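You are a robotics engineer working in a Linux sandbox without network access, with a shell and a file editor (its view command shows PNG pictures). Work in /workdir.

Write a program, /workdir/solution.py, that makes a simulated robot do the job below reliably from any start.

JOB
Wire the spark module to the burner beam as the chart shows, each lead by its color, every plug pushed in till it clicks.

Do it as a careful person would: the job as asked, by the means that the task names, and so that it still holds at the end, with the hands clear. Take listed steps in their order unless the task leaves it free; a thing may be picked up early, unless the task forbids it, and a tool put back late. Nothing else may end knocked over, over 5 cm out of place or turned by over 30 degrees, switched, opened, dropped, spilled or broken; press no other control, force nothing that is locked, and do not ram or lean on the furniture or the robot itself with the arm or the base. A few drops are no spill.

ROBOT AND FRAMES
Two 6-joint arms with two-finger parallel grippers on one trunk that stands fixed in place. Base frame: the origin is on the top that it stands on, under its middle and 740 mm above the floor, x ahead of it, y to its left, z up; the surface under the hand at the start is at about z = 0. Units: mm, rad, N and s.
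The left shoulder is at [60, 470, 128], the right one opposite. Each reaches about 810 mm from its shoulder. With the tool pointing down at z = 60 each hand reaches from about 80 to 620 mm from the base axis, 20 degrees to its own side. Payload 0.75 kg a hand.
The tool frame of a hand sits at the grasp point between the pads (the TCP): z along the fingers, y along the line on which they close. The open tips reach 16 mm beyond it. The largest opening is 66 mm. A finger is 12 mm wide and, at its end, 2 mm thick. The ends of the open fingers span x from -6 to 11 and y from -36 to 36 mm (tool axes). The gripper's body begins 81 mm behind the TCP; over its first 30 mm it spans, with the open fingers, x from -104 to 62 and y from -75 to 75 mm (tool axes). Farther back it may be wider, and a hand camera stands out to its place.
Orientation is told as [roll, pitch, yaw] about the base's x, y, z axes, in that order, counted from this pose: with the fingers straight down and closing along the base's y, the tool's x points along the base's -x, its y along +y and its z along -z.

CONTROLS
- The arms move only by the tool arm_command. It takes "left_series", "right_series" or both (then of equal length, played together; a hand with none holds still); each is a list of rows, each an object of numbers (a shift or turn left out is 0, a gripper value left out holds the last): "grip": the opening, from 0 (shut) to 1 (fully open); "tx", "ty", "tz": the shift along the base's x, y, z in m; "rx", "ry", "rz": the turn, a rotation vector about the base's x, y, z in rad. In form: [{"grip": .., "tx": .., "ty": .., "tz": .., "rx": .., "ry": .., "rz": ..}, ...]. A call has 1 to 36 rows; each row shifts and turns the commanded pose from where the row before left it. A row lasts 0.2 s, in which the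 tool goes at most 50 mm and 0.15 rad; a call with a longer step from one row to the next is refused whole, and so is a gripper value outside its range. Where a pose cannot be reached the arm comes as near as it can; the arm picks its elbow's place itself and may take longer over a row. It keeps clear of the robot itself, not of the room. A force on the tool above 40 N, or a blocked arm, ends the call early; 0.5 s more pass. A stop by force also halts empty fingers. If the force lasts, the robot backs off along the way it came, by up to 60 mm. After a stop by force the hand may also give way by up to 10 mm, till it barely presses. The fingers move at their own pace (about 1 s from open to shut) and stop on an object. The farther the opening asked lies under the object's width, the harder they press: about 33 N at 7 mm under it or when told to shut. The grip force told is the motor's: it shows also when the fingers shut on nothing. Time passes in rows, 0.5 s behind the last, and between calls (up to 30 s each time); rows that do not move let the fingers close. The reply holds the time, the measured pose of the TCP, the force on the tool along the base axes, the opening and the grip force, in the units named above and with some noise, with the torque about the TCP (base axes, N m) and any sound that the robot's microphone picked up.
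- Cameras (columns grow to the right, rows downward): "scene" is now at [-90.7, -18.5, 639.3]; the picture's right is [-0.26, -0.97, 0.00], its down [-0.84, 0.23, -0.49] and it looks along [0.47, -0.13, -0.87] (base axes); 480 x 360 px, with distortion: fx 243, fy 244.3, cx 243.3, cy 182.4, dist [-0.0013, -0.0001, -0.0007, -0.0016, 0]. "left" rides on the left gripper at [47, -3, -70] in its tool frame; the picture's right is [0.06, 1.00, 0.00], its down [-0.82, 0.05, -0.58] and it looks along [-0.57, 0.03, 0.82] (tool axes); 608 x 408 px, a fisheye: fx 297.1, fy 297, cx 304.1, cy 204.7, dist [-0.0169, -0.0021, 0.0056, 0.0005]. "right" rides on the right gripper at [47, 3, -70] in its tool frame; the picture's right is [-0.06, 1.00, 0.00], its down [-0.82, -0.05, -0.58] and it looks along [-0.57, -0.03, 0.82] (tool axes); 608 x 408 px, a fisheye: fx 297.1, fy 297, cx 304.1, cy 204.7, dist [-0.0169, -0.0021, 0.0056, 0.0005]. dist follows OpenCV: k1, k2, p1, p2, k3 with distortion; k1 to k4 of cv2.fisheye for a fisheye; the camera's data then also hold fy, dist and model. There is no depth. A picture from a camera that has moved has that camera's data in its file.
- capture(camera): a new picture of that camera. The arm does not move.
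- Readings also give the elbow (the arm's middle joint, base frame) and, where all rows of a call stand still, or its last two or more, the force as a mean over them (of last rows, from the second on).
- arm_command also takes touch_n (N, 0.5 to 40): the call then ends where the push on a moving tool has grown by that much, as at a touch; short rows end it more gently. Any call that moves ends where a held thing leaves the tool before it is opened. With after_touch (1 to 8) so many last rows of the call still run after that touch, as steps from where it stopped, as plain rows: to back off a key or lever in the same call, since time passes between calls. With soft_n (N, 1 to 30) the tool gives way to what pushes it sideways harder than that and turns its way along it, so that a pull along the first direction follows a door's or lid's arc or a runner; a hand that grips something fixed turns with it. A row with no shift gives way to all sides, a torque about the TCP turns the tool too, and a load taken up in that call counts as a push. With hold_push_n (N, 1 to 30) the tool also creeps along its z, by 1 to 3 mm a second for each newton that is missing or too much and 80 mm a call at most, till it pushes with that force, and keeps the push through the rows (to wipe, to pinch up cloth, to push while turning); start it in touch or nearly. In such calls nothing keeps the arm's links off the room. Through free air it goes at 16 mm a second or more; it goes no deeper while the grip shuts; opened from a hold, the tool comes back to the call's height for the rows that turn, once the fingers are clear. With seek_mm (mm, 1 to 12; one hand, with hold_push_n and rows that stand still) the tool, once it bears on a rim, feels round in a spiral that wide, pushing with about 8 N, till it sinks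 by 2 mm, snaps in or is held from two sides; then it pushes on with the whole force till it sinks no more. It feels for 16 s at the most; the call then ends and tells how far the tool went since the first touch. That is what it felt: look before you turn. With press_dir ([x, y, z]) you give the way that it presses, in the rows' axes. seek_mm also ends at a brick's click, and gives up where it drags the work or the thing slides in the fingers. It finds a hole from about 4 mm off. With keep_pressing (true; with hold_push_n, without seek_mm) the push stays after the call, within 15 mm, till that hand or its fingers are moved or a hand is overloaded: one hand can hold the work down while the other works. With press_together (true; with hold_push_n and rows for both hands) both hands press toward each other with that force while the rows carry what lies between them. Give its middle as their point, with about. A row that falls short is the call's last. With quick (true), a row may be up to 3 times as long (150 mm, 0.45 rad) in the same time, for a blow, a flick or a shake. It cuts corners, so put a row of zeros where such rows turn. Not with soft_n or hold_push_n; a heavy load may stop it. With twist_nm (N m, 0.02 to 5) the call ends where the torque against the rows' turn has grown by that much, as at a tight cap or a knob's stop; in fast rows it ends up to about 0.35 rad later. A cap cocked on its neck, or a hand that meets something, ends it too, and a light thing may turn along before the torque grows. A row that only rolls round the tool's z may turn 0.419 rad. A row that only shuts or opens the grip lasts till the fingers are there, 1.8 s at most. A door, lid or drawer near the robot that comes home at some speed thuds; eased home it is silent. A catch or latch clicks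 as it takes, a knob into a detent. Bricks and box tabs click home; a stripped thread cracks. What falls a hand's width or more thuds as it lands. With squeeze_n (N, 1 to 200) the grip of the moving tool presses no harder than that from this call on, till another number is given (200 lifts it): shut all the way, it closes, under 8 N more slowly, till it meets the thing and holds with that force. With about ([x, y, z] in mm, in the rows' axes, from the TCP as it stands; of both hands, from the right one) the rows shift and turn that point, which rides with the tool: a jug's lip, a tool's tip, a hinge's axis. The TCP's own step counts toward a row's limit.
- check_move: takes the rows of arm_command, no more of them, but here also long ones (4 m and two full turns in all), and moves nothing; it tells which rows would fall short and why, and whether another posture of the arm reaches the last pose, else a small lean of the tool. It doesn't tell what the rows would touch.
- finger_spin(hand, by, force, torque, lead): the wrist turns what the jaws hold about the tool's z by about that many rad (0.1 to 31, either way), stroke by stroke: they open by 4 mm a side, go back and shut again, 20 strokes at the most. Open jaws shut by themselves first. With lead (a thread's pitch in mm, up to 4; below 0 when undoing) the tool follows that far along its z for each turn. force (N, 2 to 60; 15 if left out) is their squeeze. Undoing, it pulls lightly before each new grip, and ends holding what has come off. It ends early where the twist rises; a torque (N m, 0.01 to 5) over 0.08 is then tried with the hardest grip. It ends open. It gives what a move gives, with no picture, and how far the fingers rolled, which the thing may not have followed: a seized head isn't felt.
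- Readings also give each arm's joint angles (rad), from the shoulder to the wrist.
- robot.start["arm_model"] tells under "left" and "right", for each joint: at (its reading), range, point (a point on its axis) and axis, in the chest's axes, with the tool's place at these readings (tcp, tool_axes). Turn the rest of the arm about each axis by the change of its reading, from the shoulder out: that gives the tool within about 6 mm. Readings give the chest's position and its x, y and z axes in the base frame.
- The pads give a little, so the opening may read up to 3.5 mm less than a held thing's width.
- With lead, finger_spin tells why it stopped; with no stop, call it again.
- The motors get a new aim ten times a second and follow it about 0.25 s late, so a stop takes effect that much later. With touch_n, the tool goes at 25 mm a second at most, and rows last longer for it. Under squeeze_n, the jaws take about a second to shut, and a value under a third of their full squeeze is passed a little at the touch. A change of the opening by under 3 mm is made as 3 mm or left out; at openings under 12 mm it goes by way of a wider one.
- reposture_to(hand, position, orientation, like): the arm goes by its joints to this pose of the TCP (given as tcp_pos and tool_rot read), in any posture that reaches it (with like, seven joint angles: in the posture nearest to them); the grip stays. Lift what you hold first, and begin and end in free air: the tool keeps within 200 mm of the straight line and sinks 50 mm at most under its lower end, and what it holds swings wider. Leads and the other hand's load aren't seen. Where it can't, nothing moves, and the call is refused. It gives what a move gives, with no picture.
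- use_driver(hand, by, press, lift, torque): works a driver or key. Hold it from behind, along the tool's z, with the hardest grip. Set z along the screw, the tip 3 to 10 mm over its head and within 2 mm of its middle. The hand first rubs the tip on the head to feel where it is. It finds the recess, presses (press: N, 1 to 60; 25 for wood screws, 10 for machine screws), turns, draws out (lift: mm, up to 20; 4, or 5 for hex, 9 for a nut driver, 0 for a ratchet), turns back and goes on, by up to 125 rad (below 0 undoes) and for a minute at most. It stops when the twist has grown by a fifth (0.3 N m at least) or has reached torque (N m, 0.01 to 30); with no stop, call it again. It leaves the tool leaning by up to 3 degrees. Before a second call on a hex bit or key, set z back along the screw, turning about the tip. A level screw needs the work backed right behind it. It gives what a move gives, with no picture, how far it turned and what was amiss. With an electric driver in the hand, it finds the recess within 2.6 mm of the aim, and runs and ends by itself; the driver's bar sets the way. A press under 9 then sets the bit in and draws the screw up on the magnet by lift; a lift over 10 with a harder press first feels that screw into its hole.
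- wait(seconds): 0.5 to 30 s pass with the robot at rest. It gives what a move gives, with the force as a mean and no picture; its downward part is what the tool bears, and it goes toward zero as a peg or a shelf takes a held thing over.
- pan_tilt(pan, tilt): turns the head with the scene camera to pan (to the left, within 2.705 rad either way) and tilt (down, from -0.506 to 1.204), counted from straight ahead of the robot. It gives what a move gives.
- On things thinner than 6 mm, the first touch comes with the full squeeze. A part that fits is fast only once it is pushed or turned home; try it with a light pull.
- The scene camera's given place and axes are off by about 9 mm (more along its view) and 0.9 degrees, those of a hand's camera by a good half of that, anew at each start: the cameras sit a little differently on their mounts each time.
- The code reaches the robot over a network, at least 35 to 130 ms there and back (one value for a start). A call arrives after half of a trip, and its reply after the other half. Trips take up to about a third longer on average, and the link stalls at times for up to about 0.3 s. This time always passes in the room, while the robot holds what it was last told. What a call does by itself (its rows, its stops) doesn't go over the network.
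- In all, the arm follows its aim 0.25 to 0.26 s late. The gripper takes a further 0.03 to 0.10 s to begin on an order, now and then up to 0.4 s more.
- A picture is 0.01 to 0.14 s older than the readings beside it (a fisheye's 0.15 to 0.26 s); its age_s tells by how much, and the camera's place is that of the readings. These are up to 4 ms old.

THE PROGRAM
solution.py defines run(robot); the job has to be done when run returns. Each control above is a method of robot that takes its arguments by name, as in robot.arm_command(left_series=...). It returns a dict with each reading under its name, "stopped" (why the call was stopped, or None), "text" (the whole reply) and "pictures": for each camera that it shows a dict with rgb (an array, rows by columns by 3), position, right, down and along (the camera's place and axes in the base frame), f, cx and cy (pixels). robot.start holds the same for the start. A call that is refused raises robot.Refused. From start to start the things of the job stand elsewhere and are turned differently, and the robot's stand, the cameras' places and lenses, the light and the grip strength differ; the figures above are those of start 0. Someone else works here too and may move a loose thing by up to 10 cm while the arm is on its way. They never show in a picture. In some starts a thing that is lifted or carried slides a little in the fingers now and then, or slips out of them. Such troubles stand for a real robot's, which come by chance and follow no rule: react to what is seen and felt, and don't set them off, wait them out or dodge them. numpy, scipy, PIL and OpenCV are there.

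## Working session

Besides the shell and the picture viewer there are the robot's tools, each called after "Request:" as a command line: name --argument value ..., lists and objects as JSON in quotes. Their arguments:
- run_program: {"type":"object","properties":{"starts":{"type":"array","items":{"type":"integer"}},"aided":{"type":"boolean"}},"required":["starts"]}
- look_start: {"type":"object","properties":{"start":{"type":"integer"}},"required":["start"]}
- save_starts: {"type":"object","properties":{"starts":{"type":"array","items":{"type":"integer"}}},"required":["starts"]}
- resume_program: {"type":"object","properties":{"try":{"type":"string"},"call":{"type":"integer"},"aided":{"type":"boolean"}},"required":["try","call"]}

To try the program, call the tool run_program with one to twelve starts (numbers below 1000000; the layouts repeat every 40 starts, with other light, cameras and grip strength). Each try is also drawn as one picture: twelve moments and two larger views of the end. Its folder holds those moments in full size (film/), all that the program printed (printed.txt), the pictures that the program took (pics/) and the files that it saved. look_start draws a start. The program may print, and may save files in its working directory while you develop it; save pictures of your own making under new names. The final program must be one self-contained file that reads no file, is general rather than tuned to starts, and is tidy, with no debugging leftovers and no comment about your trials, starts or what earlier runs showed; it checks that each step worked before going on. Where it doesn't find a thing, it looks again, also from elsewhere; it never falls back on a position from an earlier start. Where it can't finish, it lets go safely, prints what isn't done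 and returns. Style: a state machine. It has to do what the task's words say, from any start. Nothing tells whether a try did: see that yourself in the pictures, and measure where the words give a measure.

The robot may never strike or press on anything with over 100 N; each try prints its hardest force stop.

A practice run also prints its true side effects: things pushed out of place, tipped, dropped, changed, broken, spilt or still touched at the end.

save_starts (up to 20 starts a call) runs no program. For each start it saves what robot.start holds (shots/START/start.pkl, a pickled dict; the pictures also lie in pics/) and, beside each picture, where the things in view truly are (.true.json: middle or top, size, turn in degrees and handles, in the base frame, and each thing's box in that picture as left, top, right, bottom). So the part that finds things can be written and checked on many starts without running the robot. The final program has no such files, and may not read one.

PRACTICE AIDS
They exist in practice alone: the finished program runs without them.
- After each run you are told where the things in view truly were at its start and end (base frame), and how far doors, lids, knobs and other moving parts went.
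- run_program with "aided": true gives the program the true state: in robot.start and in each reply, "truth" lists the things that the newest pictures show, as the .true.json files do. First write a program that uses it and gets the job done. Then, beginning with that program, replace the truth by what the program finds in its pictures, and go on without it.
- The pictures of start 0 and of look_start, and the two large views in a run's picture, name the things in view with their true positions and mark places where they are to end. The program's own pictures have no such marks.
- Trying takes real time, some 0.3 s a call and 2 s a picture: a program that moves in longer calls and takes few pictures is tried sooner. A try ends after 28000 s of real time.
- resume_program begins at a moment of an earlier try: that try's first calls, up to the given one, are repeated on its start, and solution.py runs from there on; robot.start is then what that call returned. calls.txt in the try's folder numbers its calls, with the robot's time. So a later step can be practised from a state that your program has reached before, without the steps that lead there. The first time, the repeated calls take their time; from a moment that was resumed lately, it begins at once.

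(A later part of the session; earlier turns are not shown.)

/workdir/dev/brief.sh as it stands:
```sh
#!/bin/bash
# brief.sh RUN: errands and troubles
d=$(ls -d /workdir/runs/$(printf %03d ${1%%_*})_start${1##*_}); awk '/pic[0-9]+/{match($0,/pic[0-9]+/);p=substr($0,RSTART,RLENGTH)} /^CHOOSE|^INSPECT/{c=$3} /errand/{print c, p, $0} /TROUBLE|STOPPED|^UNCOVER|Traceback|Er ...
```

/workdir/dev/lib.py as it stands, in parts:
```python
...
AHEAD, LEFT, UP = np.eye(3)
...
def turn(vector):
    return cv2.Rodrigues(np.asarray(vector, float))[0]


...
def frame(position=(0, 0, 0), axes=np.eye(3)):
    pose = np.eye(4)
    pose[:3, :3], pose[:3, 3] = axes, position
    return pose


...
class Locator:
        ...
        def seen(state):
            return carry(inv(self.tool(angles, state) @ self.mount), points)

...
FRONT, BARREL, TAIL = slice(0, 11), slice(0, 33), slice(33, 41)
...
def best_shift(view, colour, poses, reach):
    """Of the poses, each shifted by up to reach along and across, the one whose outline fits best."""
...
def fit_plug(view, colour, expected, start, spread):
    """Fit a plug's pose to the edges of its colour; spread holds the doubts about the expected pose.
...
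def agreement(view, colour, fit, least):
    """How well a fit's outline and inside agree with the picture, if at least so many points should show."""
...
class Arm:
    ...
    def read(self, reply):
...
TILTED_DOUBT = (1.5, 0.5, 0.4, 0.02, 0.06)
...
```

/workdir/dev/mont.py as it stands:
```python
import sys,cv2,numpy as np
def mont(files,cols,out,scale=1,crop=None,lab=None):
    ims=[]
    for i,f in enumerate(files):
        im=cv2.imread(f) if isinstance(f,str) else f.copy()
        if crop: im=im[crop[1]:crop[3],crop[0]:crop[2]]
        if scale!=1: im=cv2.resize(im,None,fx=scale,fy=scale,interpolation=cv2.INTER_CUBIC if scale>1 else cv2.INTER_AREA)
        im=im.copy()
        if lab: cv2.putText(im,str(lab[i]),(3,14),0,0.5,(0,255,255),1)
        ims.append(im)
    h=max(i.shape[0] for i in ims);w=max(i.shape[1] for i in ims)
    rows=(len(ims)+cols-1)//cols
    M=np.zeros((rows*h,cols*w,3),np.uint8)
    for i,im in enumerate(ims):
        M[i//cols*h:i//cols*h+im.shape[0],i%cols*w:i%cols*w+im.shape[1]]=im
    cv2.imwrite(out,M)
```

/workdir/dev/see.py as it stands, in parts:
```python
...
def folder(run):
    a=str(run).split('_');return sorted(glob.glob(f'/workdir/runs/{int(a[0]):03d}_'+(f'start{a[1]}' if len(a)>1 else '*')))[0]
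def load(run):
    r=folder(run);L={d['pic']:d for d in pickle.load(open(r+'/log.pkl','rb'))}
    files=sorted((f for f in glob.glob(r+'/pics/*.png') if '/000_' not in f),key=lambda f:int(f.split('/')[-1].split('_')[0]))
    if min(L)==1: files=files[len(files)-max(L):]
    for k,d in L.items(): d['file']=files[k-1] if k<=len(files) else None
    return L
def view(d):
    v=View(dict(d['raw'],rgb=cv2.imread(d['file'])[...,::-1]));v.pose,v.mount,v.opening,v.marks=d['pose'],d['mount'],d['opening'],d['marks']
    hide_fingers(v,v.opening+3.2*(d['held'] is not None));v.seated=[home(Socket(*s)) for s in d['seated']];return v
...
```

```bash
cd /workdir/dev; cat > ver.py <<'E'
"""ver.py RUN starts: clicks, last gaps, and (aided) the true places of the plugs in the inspection pictures"""
from see import *
import re
for s in sys.argv[2].split(','):
    r=f'{sys.argv[1]}_{s}';f=folder(r);t=open(f+'/trace.txt').read();L=load(r)
    n=int(re.findall(r'INSPECT \w+ #(\d+)',t)[0]);seen={}
    for d in L.values():
        if d['n']>n:
            for x in d['truth'] or []:
                if x['name'].endswith('plug'): seen[x['name'][0],round(x['centre'][1]/5)]=x['centre']
    g=[float(x) for x in re.findall(r'gap .* (\S+)\n',t)[-10:]]
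    print(s,'clicks',t.count('HEARD snap'),'other',set(re.findall('HEARD (.*)',t))-{'snap'},'gaps',min(g),max(g),len(seen),sorted({(round(c[0]),round(c[2])) for c in seen.values()}))
E
python3 ver.py 21 13,14,15,16,17,19,20,21,22,23,24,25; python3 ver.py 20 12,18; for s in 13 14 16; do echo == $s; ./brief.sh 21_$s | grep -v HEARD | grep -B2 -A3 -E "TROUBLE|UNCOVER"; done
```

```text
13 clicks 10 other set() gaps -1.1 -0.1 10 [(477, 32), (509, 32)]
14 clicks 10 other set() gaps -1.0 -0.3 10 [(477, 32), (509, 32)]
15 clicks 10 other set() gaps -0.6 -0.0 10 [(477, 32), (509, 32)]
16 clicks 10 other set() gaps -0.8 0.1 10 [(477, 32), (509, 32)]
17 clicks 10 other set() gaps -1.3 -0.2 10 [(427, 32), (459, 32)]
19 clicks 10 other set() gaps -0.7 -0.3 10 [(477, 32), (509, 32)]
20 clicks 10 other set() gaps -0.8 -0.0 10 [(477, 32), (509, 32)]
21 clicks 10 other set() gaps -0.8 -0.0 10 [(477, 32), (509, 32)]
22 clicks 10 other set() gaps -1.0 -0.0 10 [(477, 32), (509, 32)]
23 clicks 10 other set() gaps -0.9 0.0 10 [(477, 32), (509, 32)]
24 clicks 10 other set() gaps -0.7 -0.0 10 [(477, 32), (509, 32)]
25 clicks 10 other set() gaps -0.9 0.1 10 [(477, 32), (509, 32)]
12 clicks 10 other set() gaps -1.2 -0.1 10 [(477, 32), (509, 32)]
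18 clicks 10 other set() gaps -0.9 -0.1 10 [(477, 32), (509, 32)]
== 13
#244 pic84 errand haul yellow right 0.2 0 35 [-378.1 -223.9 2. ] y51.4 -> [-230. -249.1 6.5] y0.0
#261 pic89 errand right 0.5 False [-223.2 -228.2 7.2] y3.2 -> None [-230. -69.1 6.5] y0.0 roll 0.00
 pic90 UNCOVER yellow #269 sim 558 real 1293
#281 pic96 errand right 0.5 False [-272.6 -232.7 7.3] y0.1 -> None [-230. -69.1 6.5] y0.0 roll 0.00
#298 pic101 errand left 0.5 False [-226.9 -71.4 7.1] y16.0 r-0.0 -> ('beam', '2') [ 19.2 165. 32. ] y0.0 roll 0.00
#327 pic109 errand left 0.5 False [-226. -161.3 7.8] y-117.7 -> ('module', 'A') [-12.8 68. 32. ] y0.0 roll 0.00
#355 pic119 errand haul white right 0.2 0 35 [-249.1 -158.6 2. ] y-60.1 -> [-230. -229.1 6.5] y0.0
#371 pic123 errand right 0.5 False [-237.5 -185.7 3.5] y-1.6 r-0.0 -> ('module', 'C') [-12.8 0. 32. ] y0.0 roll 0.25
 pic129 TROUBLE the white plug has shifted too far in the fingers
#393 pic133 errand left 0.5 False [-124.3 4.3 4.5] y18.7 r-0.0 -> ('module', 'C') [-12.8 0. 32. ] y0.0 roll 0.00
#429 pic142 errand right 0.5 False [-226. -269.9 6.2] y-88.5 -> ('beam', '4') [ 19.2 -255. 32. ] y0.0 roll 0.00
== 14
#316 pic108 errand haul green left 0.2 1 41 [-344.7 228.4 2. ] y122.4 -> [-250. 150.8 6.5] y0.0
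 pic109 STOPPED stopped in row 2 (left hand): the force on the tool passed its limit at 40 N (the readings are fr
 pic109 TROUBLE the left arm was stopped: stopped in row 2 (left hand): the force on the tool passed its limit at 40
#331 pic112 errand left 0.5 False [-151.3 242.7 6.2] y12.6 r-0.0 -> None [-230. -9.1 6.5] y0.0 roll 0.00
#353 pic120 errand left 0.4 False [-227.8 -3.7 7.6] y-43.8 r-0.0 -> None [-190. -29.1 6.5] y0.0 roll 0.00
#370 pic125 errand right 0.4 False [-189.3 -26.9 6.8] y-37.3 r-0.0 -> ('beam', 'GND') [ 19.2 -120. 32. ] y0.0 roll 0.00
== 16
#39 pic19 errand left 0.5 False [-110.2 38.8 4.5] y9.9 r-0.0 -> ('beam', '1') [ 19.2 245. 32. ] y0.0 roll 0.00
#69 pic28 errand right 0.5 False [-97. -35.1 3.7] y-63.3 r-0.0 -> ('module', 'B') [-12.8 34. 32. ] y0.0 roll 0.00
 pic38 TROUBLE the red plug does not line up with its socket
#98 pic39 errand right 0.5 False [-125.8 33.8 3.2] y-28.9 r-0.0 -> ('module', 'B') [-12.8 34. 32. ] y0.0 roll 0.00
#125 pic48 errand right 0.4 False [-149. -113.7 5.1] y30.8 -> ('module', 'C') [-12.8 0. 32. ] y0.0 roll 0.00
#154 pic57 errand right 0.5 False [-101.7 -182.2 4.7] y-35.0 r-0.0 -> ('beam', '4') [ 19.2 -255. 32. ] y0.0 roll 0.00
--
#197 pic71 errand right 0.5 False [-240.9 26.3 4.6] y41.0 r-0.0 -> ('beam', '3') [ 19.2 -185. 32. ] y0.0 roll 0.00
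#225 pic79 errand right 0.5 False [-245.6 63.8 3.8] y106.5 -> ('module', 'D') [-12.8 -34. 32. ] y0.0 roll 0.00
 pic88 TROUBLE there is no hold on the yellow cable
#257 pic91 errand right 0.3 False [-124.1 -257.2 5. ] y20.4 r-0.0 -> None [-190. -29.4 6.5] y-34.4 roll 0.00
#275 pic97 errand right 0.5 False [-187.7 -30. 5.1] y23.2 r-0.0 -> None [-170. 30.4 6.5] y0.0 roll 0.00
#292 pic102 errand left 0.5 False [-168.7 26.5 6. ] y33.2 -> ('beam', '2') [ 19.2 165. 32. ] y0.0 roll 0.00
```

View /workdir/runs/021_start20/film.png

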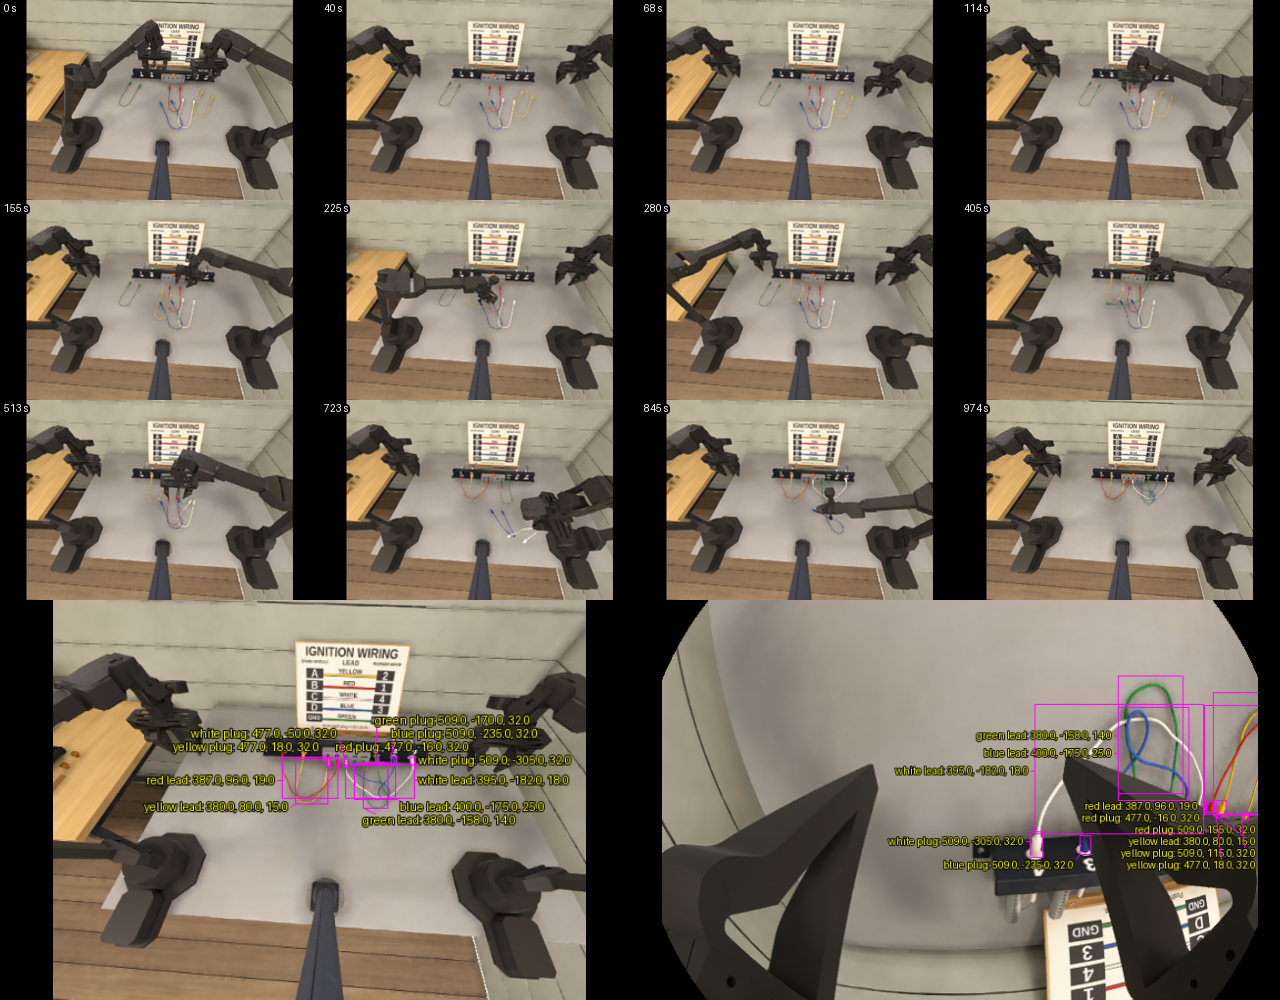

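```bash
cd /workdir/runs; echo == 14; grep -B8 -A4 "STOPPED" 021_start14/trace.txt | cut -c1-150; echo == 13; grep -B22 "TROUBLE" 021_start13/trace.txt | grep -v refit| cut -c1-150; echo == 16; grep -B32 "TROUBLE the red" 021_start16/trace.txt | grep -v refit| cut -c1-150; grep -B8 "TROUBLE there" 021_start16/trace.txt | cut -c1-170
```

```text
== 14
SHIFT green #322 sim 616 real 1276
   #323 l mv [-345.   228.9   61.2] err [-3.6  0.7 -1.7] rot [ 0.1 -0.2  0.1] F [ 0.8 -0.8  6. ] w 26.0  st 0.00
   #324 pic109 l marks 0 jump [0. 0. 0.] cpu 0.1
     cable green [-346.2  227.5    2. ] y123.1 r0.0 d [0.  1.8 0. ]
   #325 l mv [-346.5  227.9   16.2] err [2.5 0.8 1.3] rot [-0.   0.2  0.3] F [-3.9  2.2 20.3] w 26.0  st 0.25
   #326 l mv [-344.   228.8   17.8] err [1.9 0.2 2.3] rot [-0.5 -0.2 -0.1] F [ 2.2 -7.1 -4.8] w 26.0  st 0.24
   #327 grip 0 -> 0.0 sq 22.7
   #328 grip 26.0 -> 26.0 sq 0.1
     STOPPED stopped in row 2 (left hand): the force on the tool passed its limit at 40 N (the readings are from after the stop); the commanded pose i
  TROUBLE the left arm was stopped: stopped in row 2 (left hand): the force on the tool passed its limit at 40 N (the readings are from after the stop
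RECOVER green #329 sim 637 real 1290
   #330 grip 26.4 -> 26.0 sq 0.5
   #331 l mv [-344.4  227.9   80. ] err [0.2 0.2 3. ] rot [-0.2  0.   0.2] F [ 0.5 -0.2 -7. ] w 26.0  st 0.00
== 13
     found white ['1.18 [-229.2 -274.6    6. ] y-12.1 r-0.0', '1.05 [-238.  -185.4    6.4] y-2.4 r-0.7'] T[251.0, -136.0, 7.0] y-2 r0 T[259.0, -225.0,
   #378 r mv [-239.3 -185.3   35.5] err [ 0.2 -0.3 -0.2] rot [ 0.1 -0.1  0.3] F [0.5 3.  5.2] w 26.4  st 0.00
   #379 pic125 r marks 4 jump [-0.  -0.1 -0.1] cpu 0.9
   #380 r mv [-240.  -185.4   18.9] err [ 0.2 -1.  -0.1] rot [ 0.1 -0.2 -0.2] F [0.  1.2 4.7] w 26.4  st 0.00
   #381 pic126 r marks 4 jump [0.  0.  0.1] cpu 1.0
GRASP white #381 sim 799 real 1839
   #382 grip 0 -> 11.6 sq 26.2
ALIGN white #382 sim 802 real 1841
   #383 r mv [-67.3  -3.1  50.1] err [-1.2  1.6  5. ] rot [ 0.5 -0.   0.1] F [1.4 4.4 4.7] w 11.6  st 0.00
   #384 pic127 r marks 2 jump [ 0.1 -0.4  0.1] cpu 0.7
     pin [-41.8   0.7  13.4] held [ 5.3 -0.1 10.7] vs first [ 0.3 -0.1 -0.8] [ 0.  -3.9  0. ]
   #385 r mv [-39.8  -2.8  43.6] err [ 0.1 -0.3  0.6] rot [-0.  -0.2 -0.1] F [-13.2 -17.7  -0.9] w 11.6  st 0.19
   #386 pic128 r marks 2 jump [ 0.2 -0.   0.2] cpu 0.6
     pin [-13.5  -0.4   0.8] held [ 5.2 -0.2 10.9] vs first [ 0.2 -0.2 -0.5] [ 0.  -4.2  0. ]
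   #387 r mv [-29.9  -2.8  43.8] err [-0.   1.2  0.3] rot [ 0.1  0.  -0. ] F [-12.4 -19.4  -1. ] w 11.6  st 0.31
   #388 pic129 r marks 2 jump [-0.1 -0.4 -0. ] cpu 0.7
     pin [ -9.6   3.7 -13.8] held [ 8.6 -0.3 12.2] vs first [ 3.7 -0.3  0.8] [ 0.5 22.5  1.7]
  TROUBLE the white plug has shifted too far in the fingers
== 16
GRASP red #78 sim 146 real 406
   #79 grip 0 -> 11.5 sq 33.0
ALIGN red #79 sim 148 real 408
   #80 r mv [-67.4  34.   50.1] err [ 1.8 -0.4  1.1] rot [ 0.4 -0.1 -0.4] F [1.9 3.5 5.1] w 11.5  st 0.00
   #81 pic32 r marks 2 jump [-0.1  0.   0.3] cpu 0.6
     pin [-37.8  -1.    7.5] held [ 4.1 -0.2 11.4] vs first [-0.5 -0.2  0.1] [0.3 0.2 0.6]
   #82 r mv [-41.9  34.2  44. ] err [-1.6 -0.4 -0.9] rot [ 0.2 -0.  -0.1] F [-10.9 -14.9  -0.4] w 11.5  st 0.00
   #83 pic33 r marks 3 jump [0.  0.3 0.3] cpu 0.8
     pin [-15.7  -0.1  -0.3] held [ 4.2 -0.2 11.3] vs first [-0.4 -0.2 -0. ] [ 0.3 -0.2  0.6]
   #84 r mv [-31.7  34.2  44. ] err [-0.6  1.8 -0. ] rot [ 0.1  0.  -0.1] F [-12.8 -16.9  -1.5] w 11.5  st 0.05
   #85 pic34 r marks 2 jump [-0.2  0.  -0.1] cpu 0.6
     pin [-4.8  2.  -0.1] held [ 4.2 -0.2 11.2] vs first [-0.4 -0.2 -0.1] [ 0.1 -0.1  0.3]
   #86 r mv [-31.7  34.2  43.8] err [-0.3 -1.3 -4.4] rot [-0.3  0.3  0.1] F [-10.4 -13.3  -1.3] w 11.5  st 0.03
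   #87 pic35 r marks 3 jump [-0.  -0.2 -0.2] cpu 0.7
     pin [-4.2 -1.6 -4.7] held [ 4.2 -0.2 11.4] vs first [-0.4 -0.2  0.1] [ 0.1 -0.5  0.2]
   #88 r mv [-41.7  34.2  44. ] err [ 1.2 -0.2  0.9] rot [-0.3 -0.1  0.2] F [-10.6 -14.4  -1.4] w 11.5  st 0.00
   #89 pic36 r marks 3 jump [-0.4 -0.1 -0.8] cpu 0.5
     pin [-13.1  -0.4  -0.1] held [ 4.2 -0.3 11.4] vs first [-0.4 -0.3  0.1] [ 0.2 -0.3  0.3]
   #90 r mv [-31.8  34.3  44. ] err [-0.   0.4  1.7] rot [-0.1  0.1  0.1] F [-11.7 -16.3  -0.8] w 11.5  st 0.07
   #91 pic37 r marks 2 jump [0.2 0.1 0.7] cpu 0.5
     pin [-4.1  0.6  2.5] held [ 4.4 -0.3 11. ] vs first [-0.2 -0.3 -0.3] [0.1 0.1 0.2]
   #92 r mv [-31.5  34.3  43.8] err [-0.1 -1.1 -3.3] rot [-0.   0.2 -0.1] F [-10.  -14.8  -2.4] w 11.5  st 0.02
   #93 pic38 r marks 3 jump [-0.1  0.  -0.3] cpu 0.7
     pin [-4.  -1.  -3.7] held [ 4.3 -0.2 11.3] vs first [-0.3 -0.2 -0. ] [-0.  -0.3 -0. ]
  TROUBLE the red plug does not line up with its socket
     found yellow ['1.20 [-112.8 -331.5    4.9] y9.2 r-9.4', '1.20 [-124.8 -257.5    5.3] y20.2 r-8.3'] T[364.0, -307.0, 7.0] y20 r0 T[376.0, -381.0, 7.0] y11 r0
SURVEY yellow #253 sim 454 real 978
   #254 r mv [-247.1 -252.   210.2] err [-0.6 -2.2 -0.9] rot [ 0.1  0.1 -0. ] F [ 0.2 -0.1 -6.2] w 66.0  st 0.00
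   #255 pic88 r marks 2 jump [-0.  -0.3 -0.1] cpu 0.4
     found yellow ['1.20 [-112.3 -332.1    5.4] y7.6 r-6.7', '1.20 [-124.3 -258.     5.5] y17.3 r-7.5'] T[364.0, -307.0, 7.0] y20 r0 T[376.0, -381.0, 7.0] y11 r0
     found yellow ['1.20 [-112.3 -332.1    5.4] y7.6 r-6.7', '1.20 [-124.3 -258.     5.5] y17.3 r-7.5'] T[364.0, -307.0, 7.0] y20 r0 T[376.0, -381.0, 7.0] y11 r0
     across yellow set() steps 50
     across yellow set() steps 50
  TROUBLE there is no hold on the yellow cable
```

```bash
cd /workdir/dev; python3 see.py 21_13 127,128,129,130 4 0.9 130,60,480,330; python3 - <<'E'
import re,glob,numpy as np,collections
S=collections.defaultdict(list)
for f in sorted(glob.glob('/workdir/runs/02[01]_start*/trace.txt')):
    t=open(f).read()
    for blk in re.findall(r'\nALIGN.*?(?=\n[A-Z])',t,re.S):
        P=[np.array(x.split(),float) for x in re.findall(r'pin \[(.*?)\]',blk)]
        if P and P[0][0]<-30:
            for i,p in enumerate(P[1:]): S[i].append(np.hypot(*p[1:]))
for i,v in S.items(): print(i,len(v),np.round(np.percentile(v,[25,50,75,90,100]),1),np.mean(np.array(v)<1.6).round(2))
E
awk '/^ALIGN/{a=$0} /^PUSH/{n[a]++} {print}' ../runs/021_start23/trace.txt | grep -n -E "^ALIGN|^PUSH|HEARD" | sed -n 1,40p | awk '{printf "%s %s %s | ", $1,$2,$3}'
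```

```text
0 142 [0.7 1.  1.6 2.1 3.3] 0.73
1 142 [ 0.5  0.9  1.1  1.5 14.3] 0.92
2 9 [0.7 1.2 1.5 2.4 5. ] 0.78
3 2 [0.5 0.5 0.6 0.6 0.6] 1.0
4 2 [1.4 1.8 2.2 2.4 2.6] 0.5
5 1 [3.8 3.8 3.8 3.8 3.8] 0.0
76:ALIGN red #51 | 89:PUSH red #57 | 94: HEARD snap | 126:ALIGN red #78 | 139:PUSH red #84 | 148: HEARD snap | 186:ALIGN white #108 | 199:PUSH white #114 | 209: HEARD snap | 240:ALIGN white #137 | 253:PUSH white #143 | 259: HEARD snap | 340:ALIGN yellow #191 | 353:PUSH yellow #197 | 362: HEARD snap | 393:ALIGN yellow #219 | 406:PUSH yellow #225 | 411: HEARD snap | 525:ALIGN green #287 | 538:PUSH green #293 | 548:ALIGN green #298 | 553:PUSH green #300 | 563:ALIGN green #305 | 568:PUSH green #307 | 580: HEARD snap | 611:ALIGN green #332 | 624:PUSH green #338 | 633: HEARD snap | 699:ALIGN blue #379 | 712:PUSH blue #385 | 717: HEARD snap | 748:ALIGN blue #405 | 761:PUSH blue #411 | 766: HEARD snap | 
```

View /workdir/v/a.png

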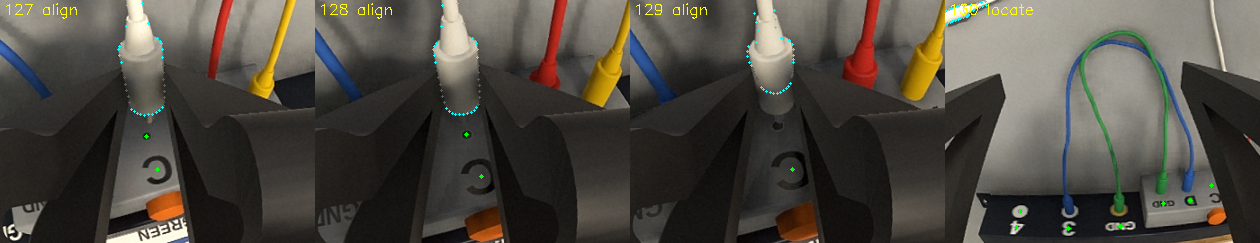

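```bash
cd /workdir/dev; python3 - <<'E'
import re,glob,numpy as np
for f in sorted(glob.glob('/workdir/runs/0[12][0-9]_start*/trace.txt')):
    if f.split('/')[3][:3]<'015': continue
    pic=None;prev=None
    for l in open(f):
        m=re.search(r'pic(\d+)',l)
        if m: pic=m.group(1)
        if l.startswith('GRASP'): prev=None;col=l.split()[1]
        if 'refit' in l and 'NONE' in l and prev is not None and 0: print(f,pic,'none')
        m=re.search(r'vs first \[(.*?)\] \[(.*?)\]',l)
        if m:
            v=np.r_[np.array(m.group(1).split(),float),np.array(m.group(2).split(),float)];d=v-(prev if prev is not None else 0)
            if np.linalg.norm(d[:3])>2 or np.linalg.norm(d[3:])>5: print(f.split('/')[3],pic,col,'first' if prev is None else '',d.round(1))
            prev=v
E
sed -n 525,582p ../runs/021_start23/trace.txt | grep -v refit | cut -c1-130
```

```text
016_start13 102 green first [-2.1 -0.2  0.3 -0.  -1.9 -0. ]
016_start17 62 blue first [ 1.5  0.4  0.3 -1.1  6.5 -2.9]
016_start17 82 yellow first [-2.  -0.1  1.1  0.3 -1.3  0.5]
016_start21 40 red first [ 1.7  0.1 -1.8 -0.   0.6 -0. ]
016_start7 56 blue first [  0.2  -0.1   0.3   0.8 -23.5   1.2]
016_start8 142 yellow first [-1.9  0.2 -0.6  0.2 -1.1  0.3]
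021_start13 55 blue first [-2.2  0.1  0.2 -0.3 -2.2 -0.5]
021_start13 129 white  [ 3.5 -0.1  1.3  0.5 26.7  1.7]
021_start23 98 green  [ 1.4  0.  -0.3 -0.1 -6.6 -0.1]
021_start23 102 green  [-1.7 -0.2  1.5 -0.1  4.  -0.2]
ALIGN green #287 sim 561 real 1206
   #288 r mv [ -42.3 -120.    47.9] err [0.3 2.  2.5] rot [-0.  -0.1  0. ] F [-8.6 -6.7  1.9] w 11.5  st 0.00
   #289 pic97 r marks 4 jump [ 0.2 -0.5  0.6] cpu 0.9
     pin [-38.6   1.1  10.9] held [-3.6 -0.1 12.2] vs first [-1.2 -0.1 -0.3] [ 0.4 -1.6  0.6]
   #290 r mv [ -17.  -120.    41.3] err [-1.   0.2 -0.4] rot [ 0.1 -0.1 -0.2] F [-10.   -6.2   0.7] w 11.5  st 0.00
   #291 pic98 r marks 3 jump [ 0.4 -0.2  0.4] cpu 0.9
     pin [-16.1  -0.    2.7] held [-2.2 -0.1 12. ] vs first [ 0.2 -0.1 -0.6] [ 0.3 -8.2  0.5]
   #292 r mv [  -4.5 -120.    42.5] err [ 0.1  0.5 -0.9] rot [0.1 0.  0.1] F [-10.4  -7.7  -1.8] w 11.5  st 0.00
   #293 pic99 r marks 2 jump [0.3 0.  0.2] cpu 0.9
     pin [-3.8  0.4 -0.7] held [-2.1 -0.1 11.8] vs first [ 0.3 -0.1 -0.7] [ 0.4 -7.8  0.7]
PUSH green #293 sim 571 real 1235
   #294 r mv [   0.7 -120.    42.3] err [-0.6  0.1  0.1] rot [-0.   0.4 -0.1] F [-21.   -7.    0.9] w 11.5 11.0 st 0.00
   #295 r mv [   2.  -120.    42.3] err [-1.7  0.3  0.3] rot [ 0.2  0.5 -0.4] F [-23.3  -8.6   4.5] w 11.5 11.0 st 0.00
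   #296 pic100 r marks 2 jump [-0.   0.1  0.1] cpu 1.1
     pin [ 0.8  0.  -0.4] held [-2.4 -0.2 12.1] vs first [ 0.1 -0.2 -0.4] [ 0.5 -7.1  0.9]
   #297 r mv [  -9.6 -119.6   42.7] err [ 0.5  0.3 -2.1] rot [-0.1  0.   0. ] F [10.6  7.8 -2.9] w 11.5  st 0.00
   #298 pic101 r marks 4 jump [-0.3 -0.1  0.6] cpu 1.0
     pin [-9.   0.3 -1.2] held [-2.2 -0.1 11.8] vs first [ 0.2 -0.1 -0.8] [ 0.5 -7.8  0.9]
ALIGN green #298 sim 579 real 1257
   #299 r mv [  -4.5 -120.    42.2] err [ 1.1 -0.4  2.3] rot [ 0.2 -0.3  0.2] F [-7.5 -5.7  1.9] w 11.5  st 0.00
   #300 pic102 r marks 2 jump [-0.2  0.  -0.3] cpu 0.9
     pin [-1.  -0.2 -0.5] held [-4.  -0.3 13.2] vs first [-1.5 -0.3  0.7] [ 0.4 -3.8  0.7]
PUSH green #300 sim 581 real 1265
   #301 r mv [  -2.4 -119.9   42.4] err [ 0.6 -0.6 -4.5] rot [-0.4  0.5 -0.1] F [-5.   3.2  1.3] w 11.5 11.0 st 0.00
   #302 r mv [   0.2 -119.9   42.4] err [-1.7 -0.5 -3.7] rot [-0.3  1.  -0.2] F [-19.7  -7.   -1.6] w 11.5 11.0 st 0.00
   #303 pic103 r marks 3 jump [ 0.3 -0.1  0.2] cpu 0.9
     pin [ 1.6 -0.8 -3.9] held [-3.7 -0.2 12.9] vs first [-1.2 -0.2  0.3] [ 0.4 -3.7  0.8]
   #304 r mv [ -11.8 -120.5   38.8] err [-0.4  0.3 -2.3] rot [-0.1  0.2 -0.2] F [11.3  9.7 -2.3] w 11.5  st 0.00
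   #305 pic104 r marks 4 jump [ 0.2 -0.2  0.3] cpu 1.0
     pin [-9.7 -0.7 -5.4] held [-3.5 -0.1 12.1] vs first [-1.1 -0.1 -0.4] [ 0.5 -3.7  0.9]
ALIGN green #305 sim 588 real 1284
   #306 r mv [  -6.6 -120.1   42.8] err [0.8 0.2 1. ] rot [-0.1  0.1  0.1] F [-1.4  0.2 -5.2] w 11.5  st 0.00
   #307 pic105 r marks 2 jump [-0.1  0.1 -0.1] cpu 0.9
     pin [-3.4  0.4  1.6] held [-3.4 -0.1 12.4] vs first [-1.  -0.1 -0.2] [ 0.4 -3.   0.9]
PUSH green #307 sim 591 real 1293
   #308 r mv [  -1.7 -120.    43. ] err [ 0.4 -0.1  0.9] rot [ 0.2  0.  -0.1] F [-14.8  -4.3   2.4] w 11.5 11.0 st 0.00
   #309 r mv [   0.7 -120.    43. ] err [-1.  -0.4  0.2] rot [ 0.2  0.2 -0.1] F [-17.9  -6.5  -0.8] w 11.5 11.0 st 0.00
   #310 r mv [   1.7 -120.    43. ] err [ 0.  -0.3 -0.5] rot [-0.   0.4  0. ] F [-11.9  -1.8  -2.2] w 11.5 11.0 st 0.00
   #311 r mv [   3.6 -120.    43. ] err [-1.  -0.2 -0.7] rot [-0.1  0.5  0.2] F [-15.4  -3.4  -0.7] w 11.5 11.0 st 0.00
   #312 r mv [   4.5 -120.    43. ] err [ 0.3 -0.4 -1. ] rot [-0.3  0.   0.3] F [-12.7  -3.5  -2.7] w 11.5 11.0 st 0.00
   #313 r mv [   6.8 -120.    43. ] err [-1.3 -0.3 -0.9] rot [0.  0.3 0.2] F [-17.   -5.9  -3. ] w 11.5 11.0 st 0.00
   #314 r mv [   7.4 -120.    43. ] err [-0.3 -0.2 -1.1] rot [-0.1  0.3  0. ] F [-17.5  -2.   -1. ] w 11.5 17.0 st 0.00
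   #315 r mv [   9. -120.   43.] err [-1.4 -0.  -0.7] rot [-0.1  0.6 -0.2] F [-23.8  -5.2  -0.6] w 11.5 17.0 st 0.00
   #316 pic106 r marks 3 jump [-0.3 -0.5  0.5] cpu 1.3
     pin [10.2 -0.5 -0.1] held [-3.6 -0.1 12.7] vs first [-1.2 -0.1  0.2] [ 0.2 -1.6  0.4]
     HEARD snap
   #317 r mv [   9. -120.   43.] err [ 2.6 -0.1 -1.6] rot [ 0.2  0.1 -0.3] F [-24.5  -4.6  -1.3] w 11.5 23.0 st 0.00
   #318 r mv [  13.5 -120.    43. ] err [-1.9 -0.3 -1.4] rot [ 0.   0.5 -0.2] F [-20.5  -7.8   1.1] w 11.5 10.0 st 0.00
```

```bash
cd /workdir/dev; python3 - <<'E'
from see import *
for r,k in (('21_13',128),('21_13',129),('16_7',56),('21_23',97),('21_23',98),('21_23',102)):
    d=load(r)[k];v=view(d);c,e,res,a=d['fits'][0]
    f=fit_plug(v,c,e,e,TILTED_DOUBT);out=[(round(agreement(v,c,f,9),2),round(np.degrees(np.arcsin((inv(e)@f[0])[2,0]))))]
    for rise in (0,-.2,.2):
        s=best_shift(v,c,[e@frame(axes=turn(LEFT*rise))],(9,0));f=fit_plug(v,c,e,s,TILTED_DOUBT);out.append((round(agreement(v,c,f,9),2),round(np.degrees(np.arcsin((inv(e)@f[0])[2,0]))),f[1][BARREL].sum(),f[2][BARREL].sum()))
    print(r,k,c,[tuple(map(float,o)) for o in out])
E
python3 see.py 21_23 97,98,102,105 4 1.3 180,0,430,250
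```

```text
21_13 128 white [(0.79, 6.0), (0.79, 6.0, 20.0, 20.0), (0.79, 5.0, 20.0, 20.0), (0.79, 6.0, 20.0, 20.0)]
21_13 129 white [(0.81, 6.0), (0.81, 6.0, 20.0, 20.0), (0.81, 6.0, 20.0, 20.0), (0.91, -22.0, 22.0, 20.0)]
16_7 56 blue [(1.0, 23.0), (1.0, 20.0, 21.0, 21.0), (1.0, 24.0, 23.0, 23.0), (0.8, 4.0, 20.0, 16.0)]
21_23 97 green [(0.78, 4.0), (1.0, 3.0, 14.0, 14.0), (0.78, 4.0, 18.0, 14.0), (1.0, 2.0, 13.0, 13.0)]
21_23 98 green [(1.0, 8.0), (1.0, 8.0, 13.0, 13.0), (1.0, 8.0, 12.0, 12.0), (1.0, 2.0, 14.0, 14.0)]
21_23 102 green [(1.0, -5.0), (1.0, -5.0, 13.0, 13.0), (1.0, -5.0, 13.0, 13.0), (1.0, -5.0, 13.0, 13.0)]
```

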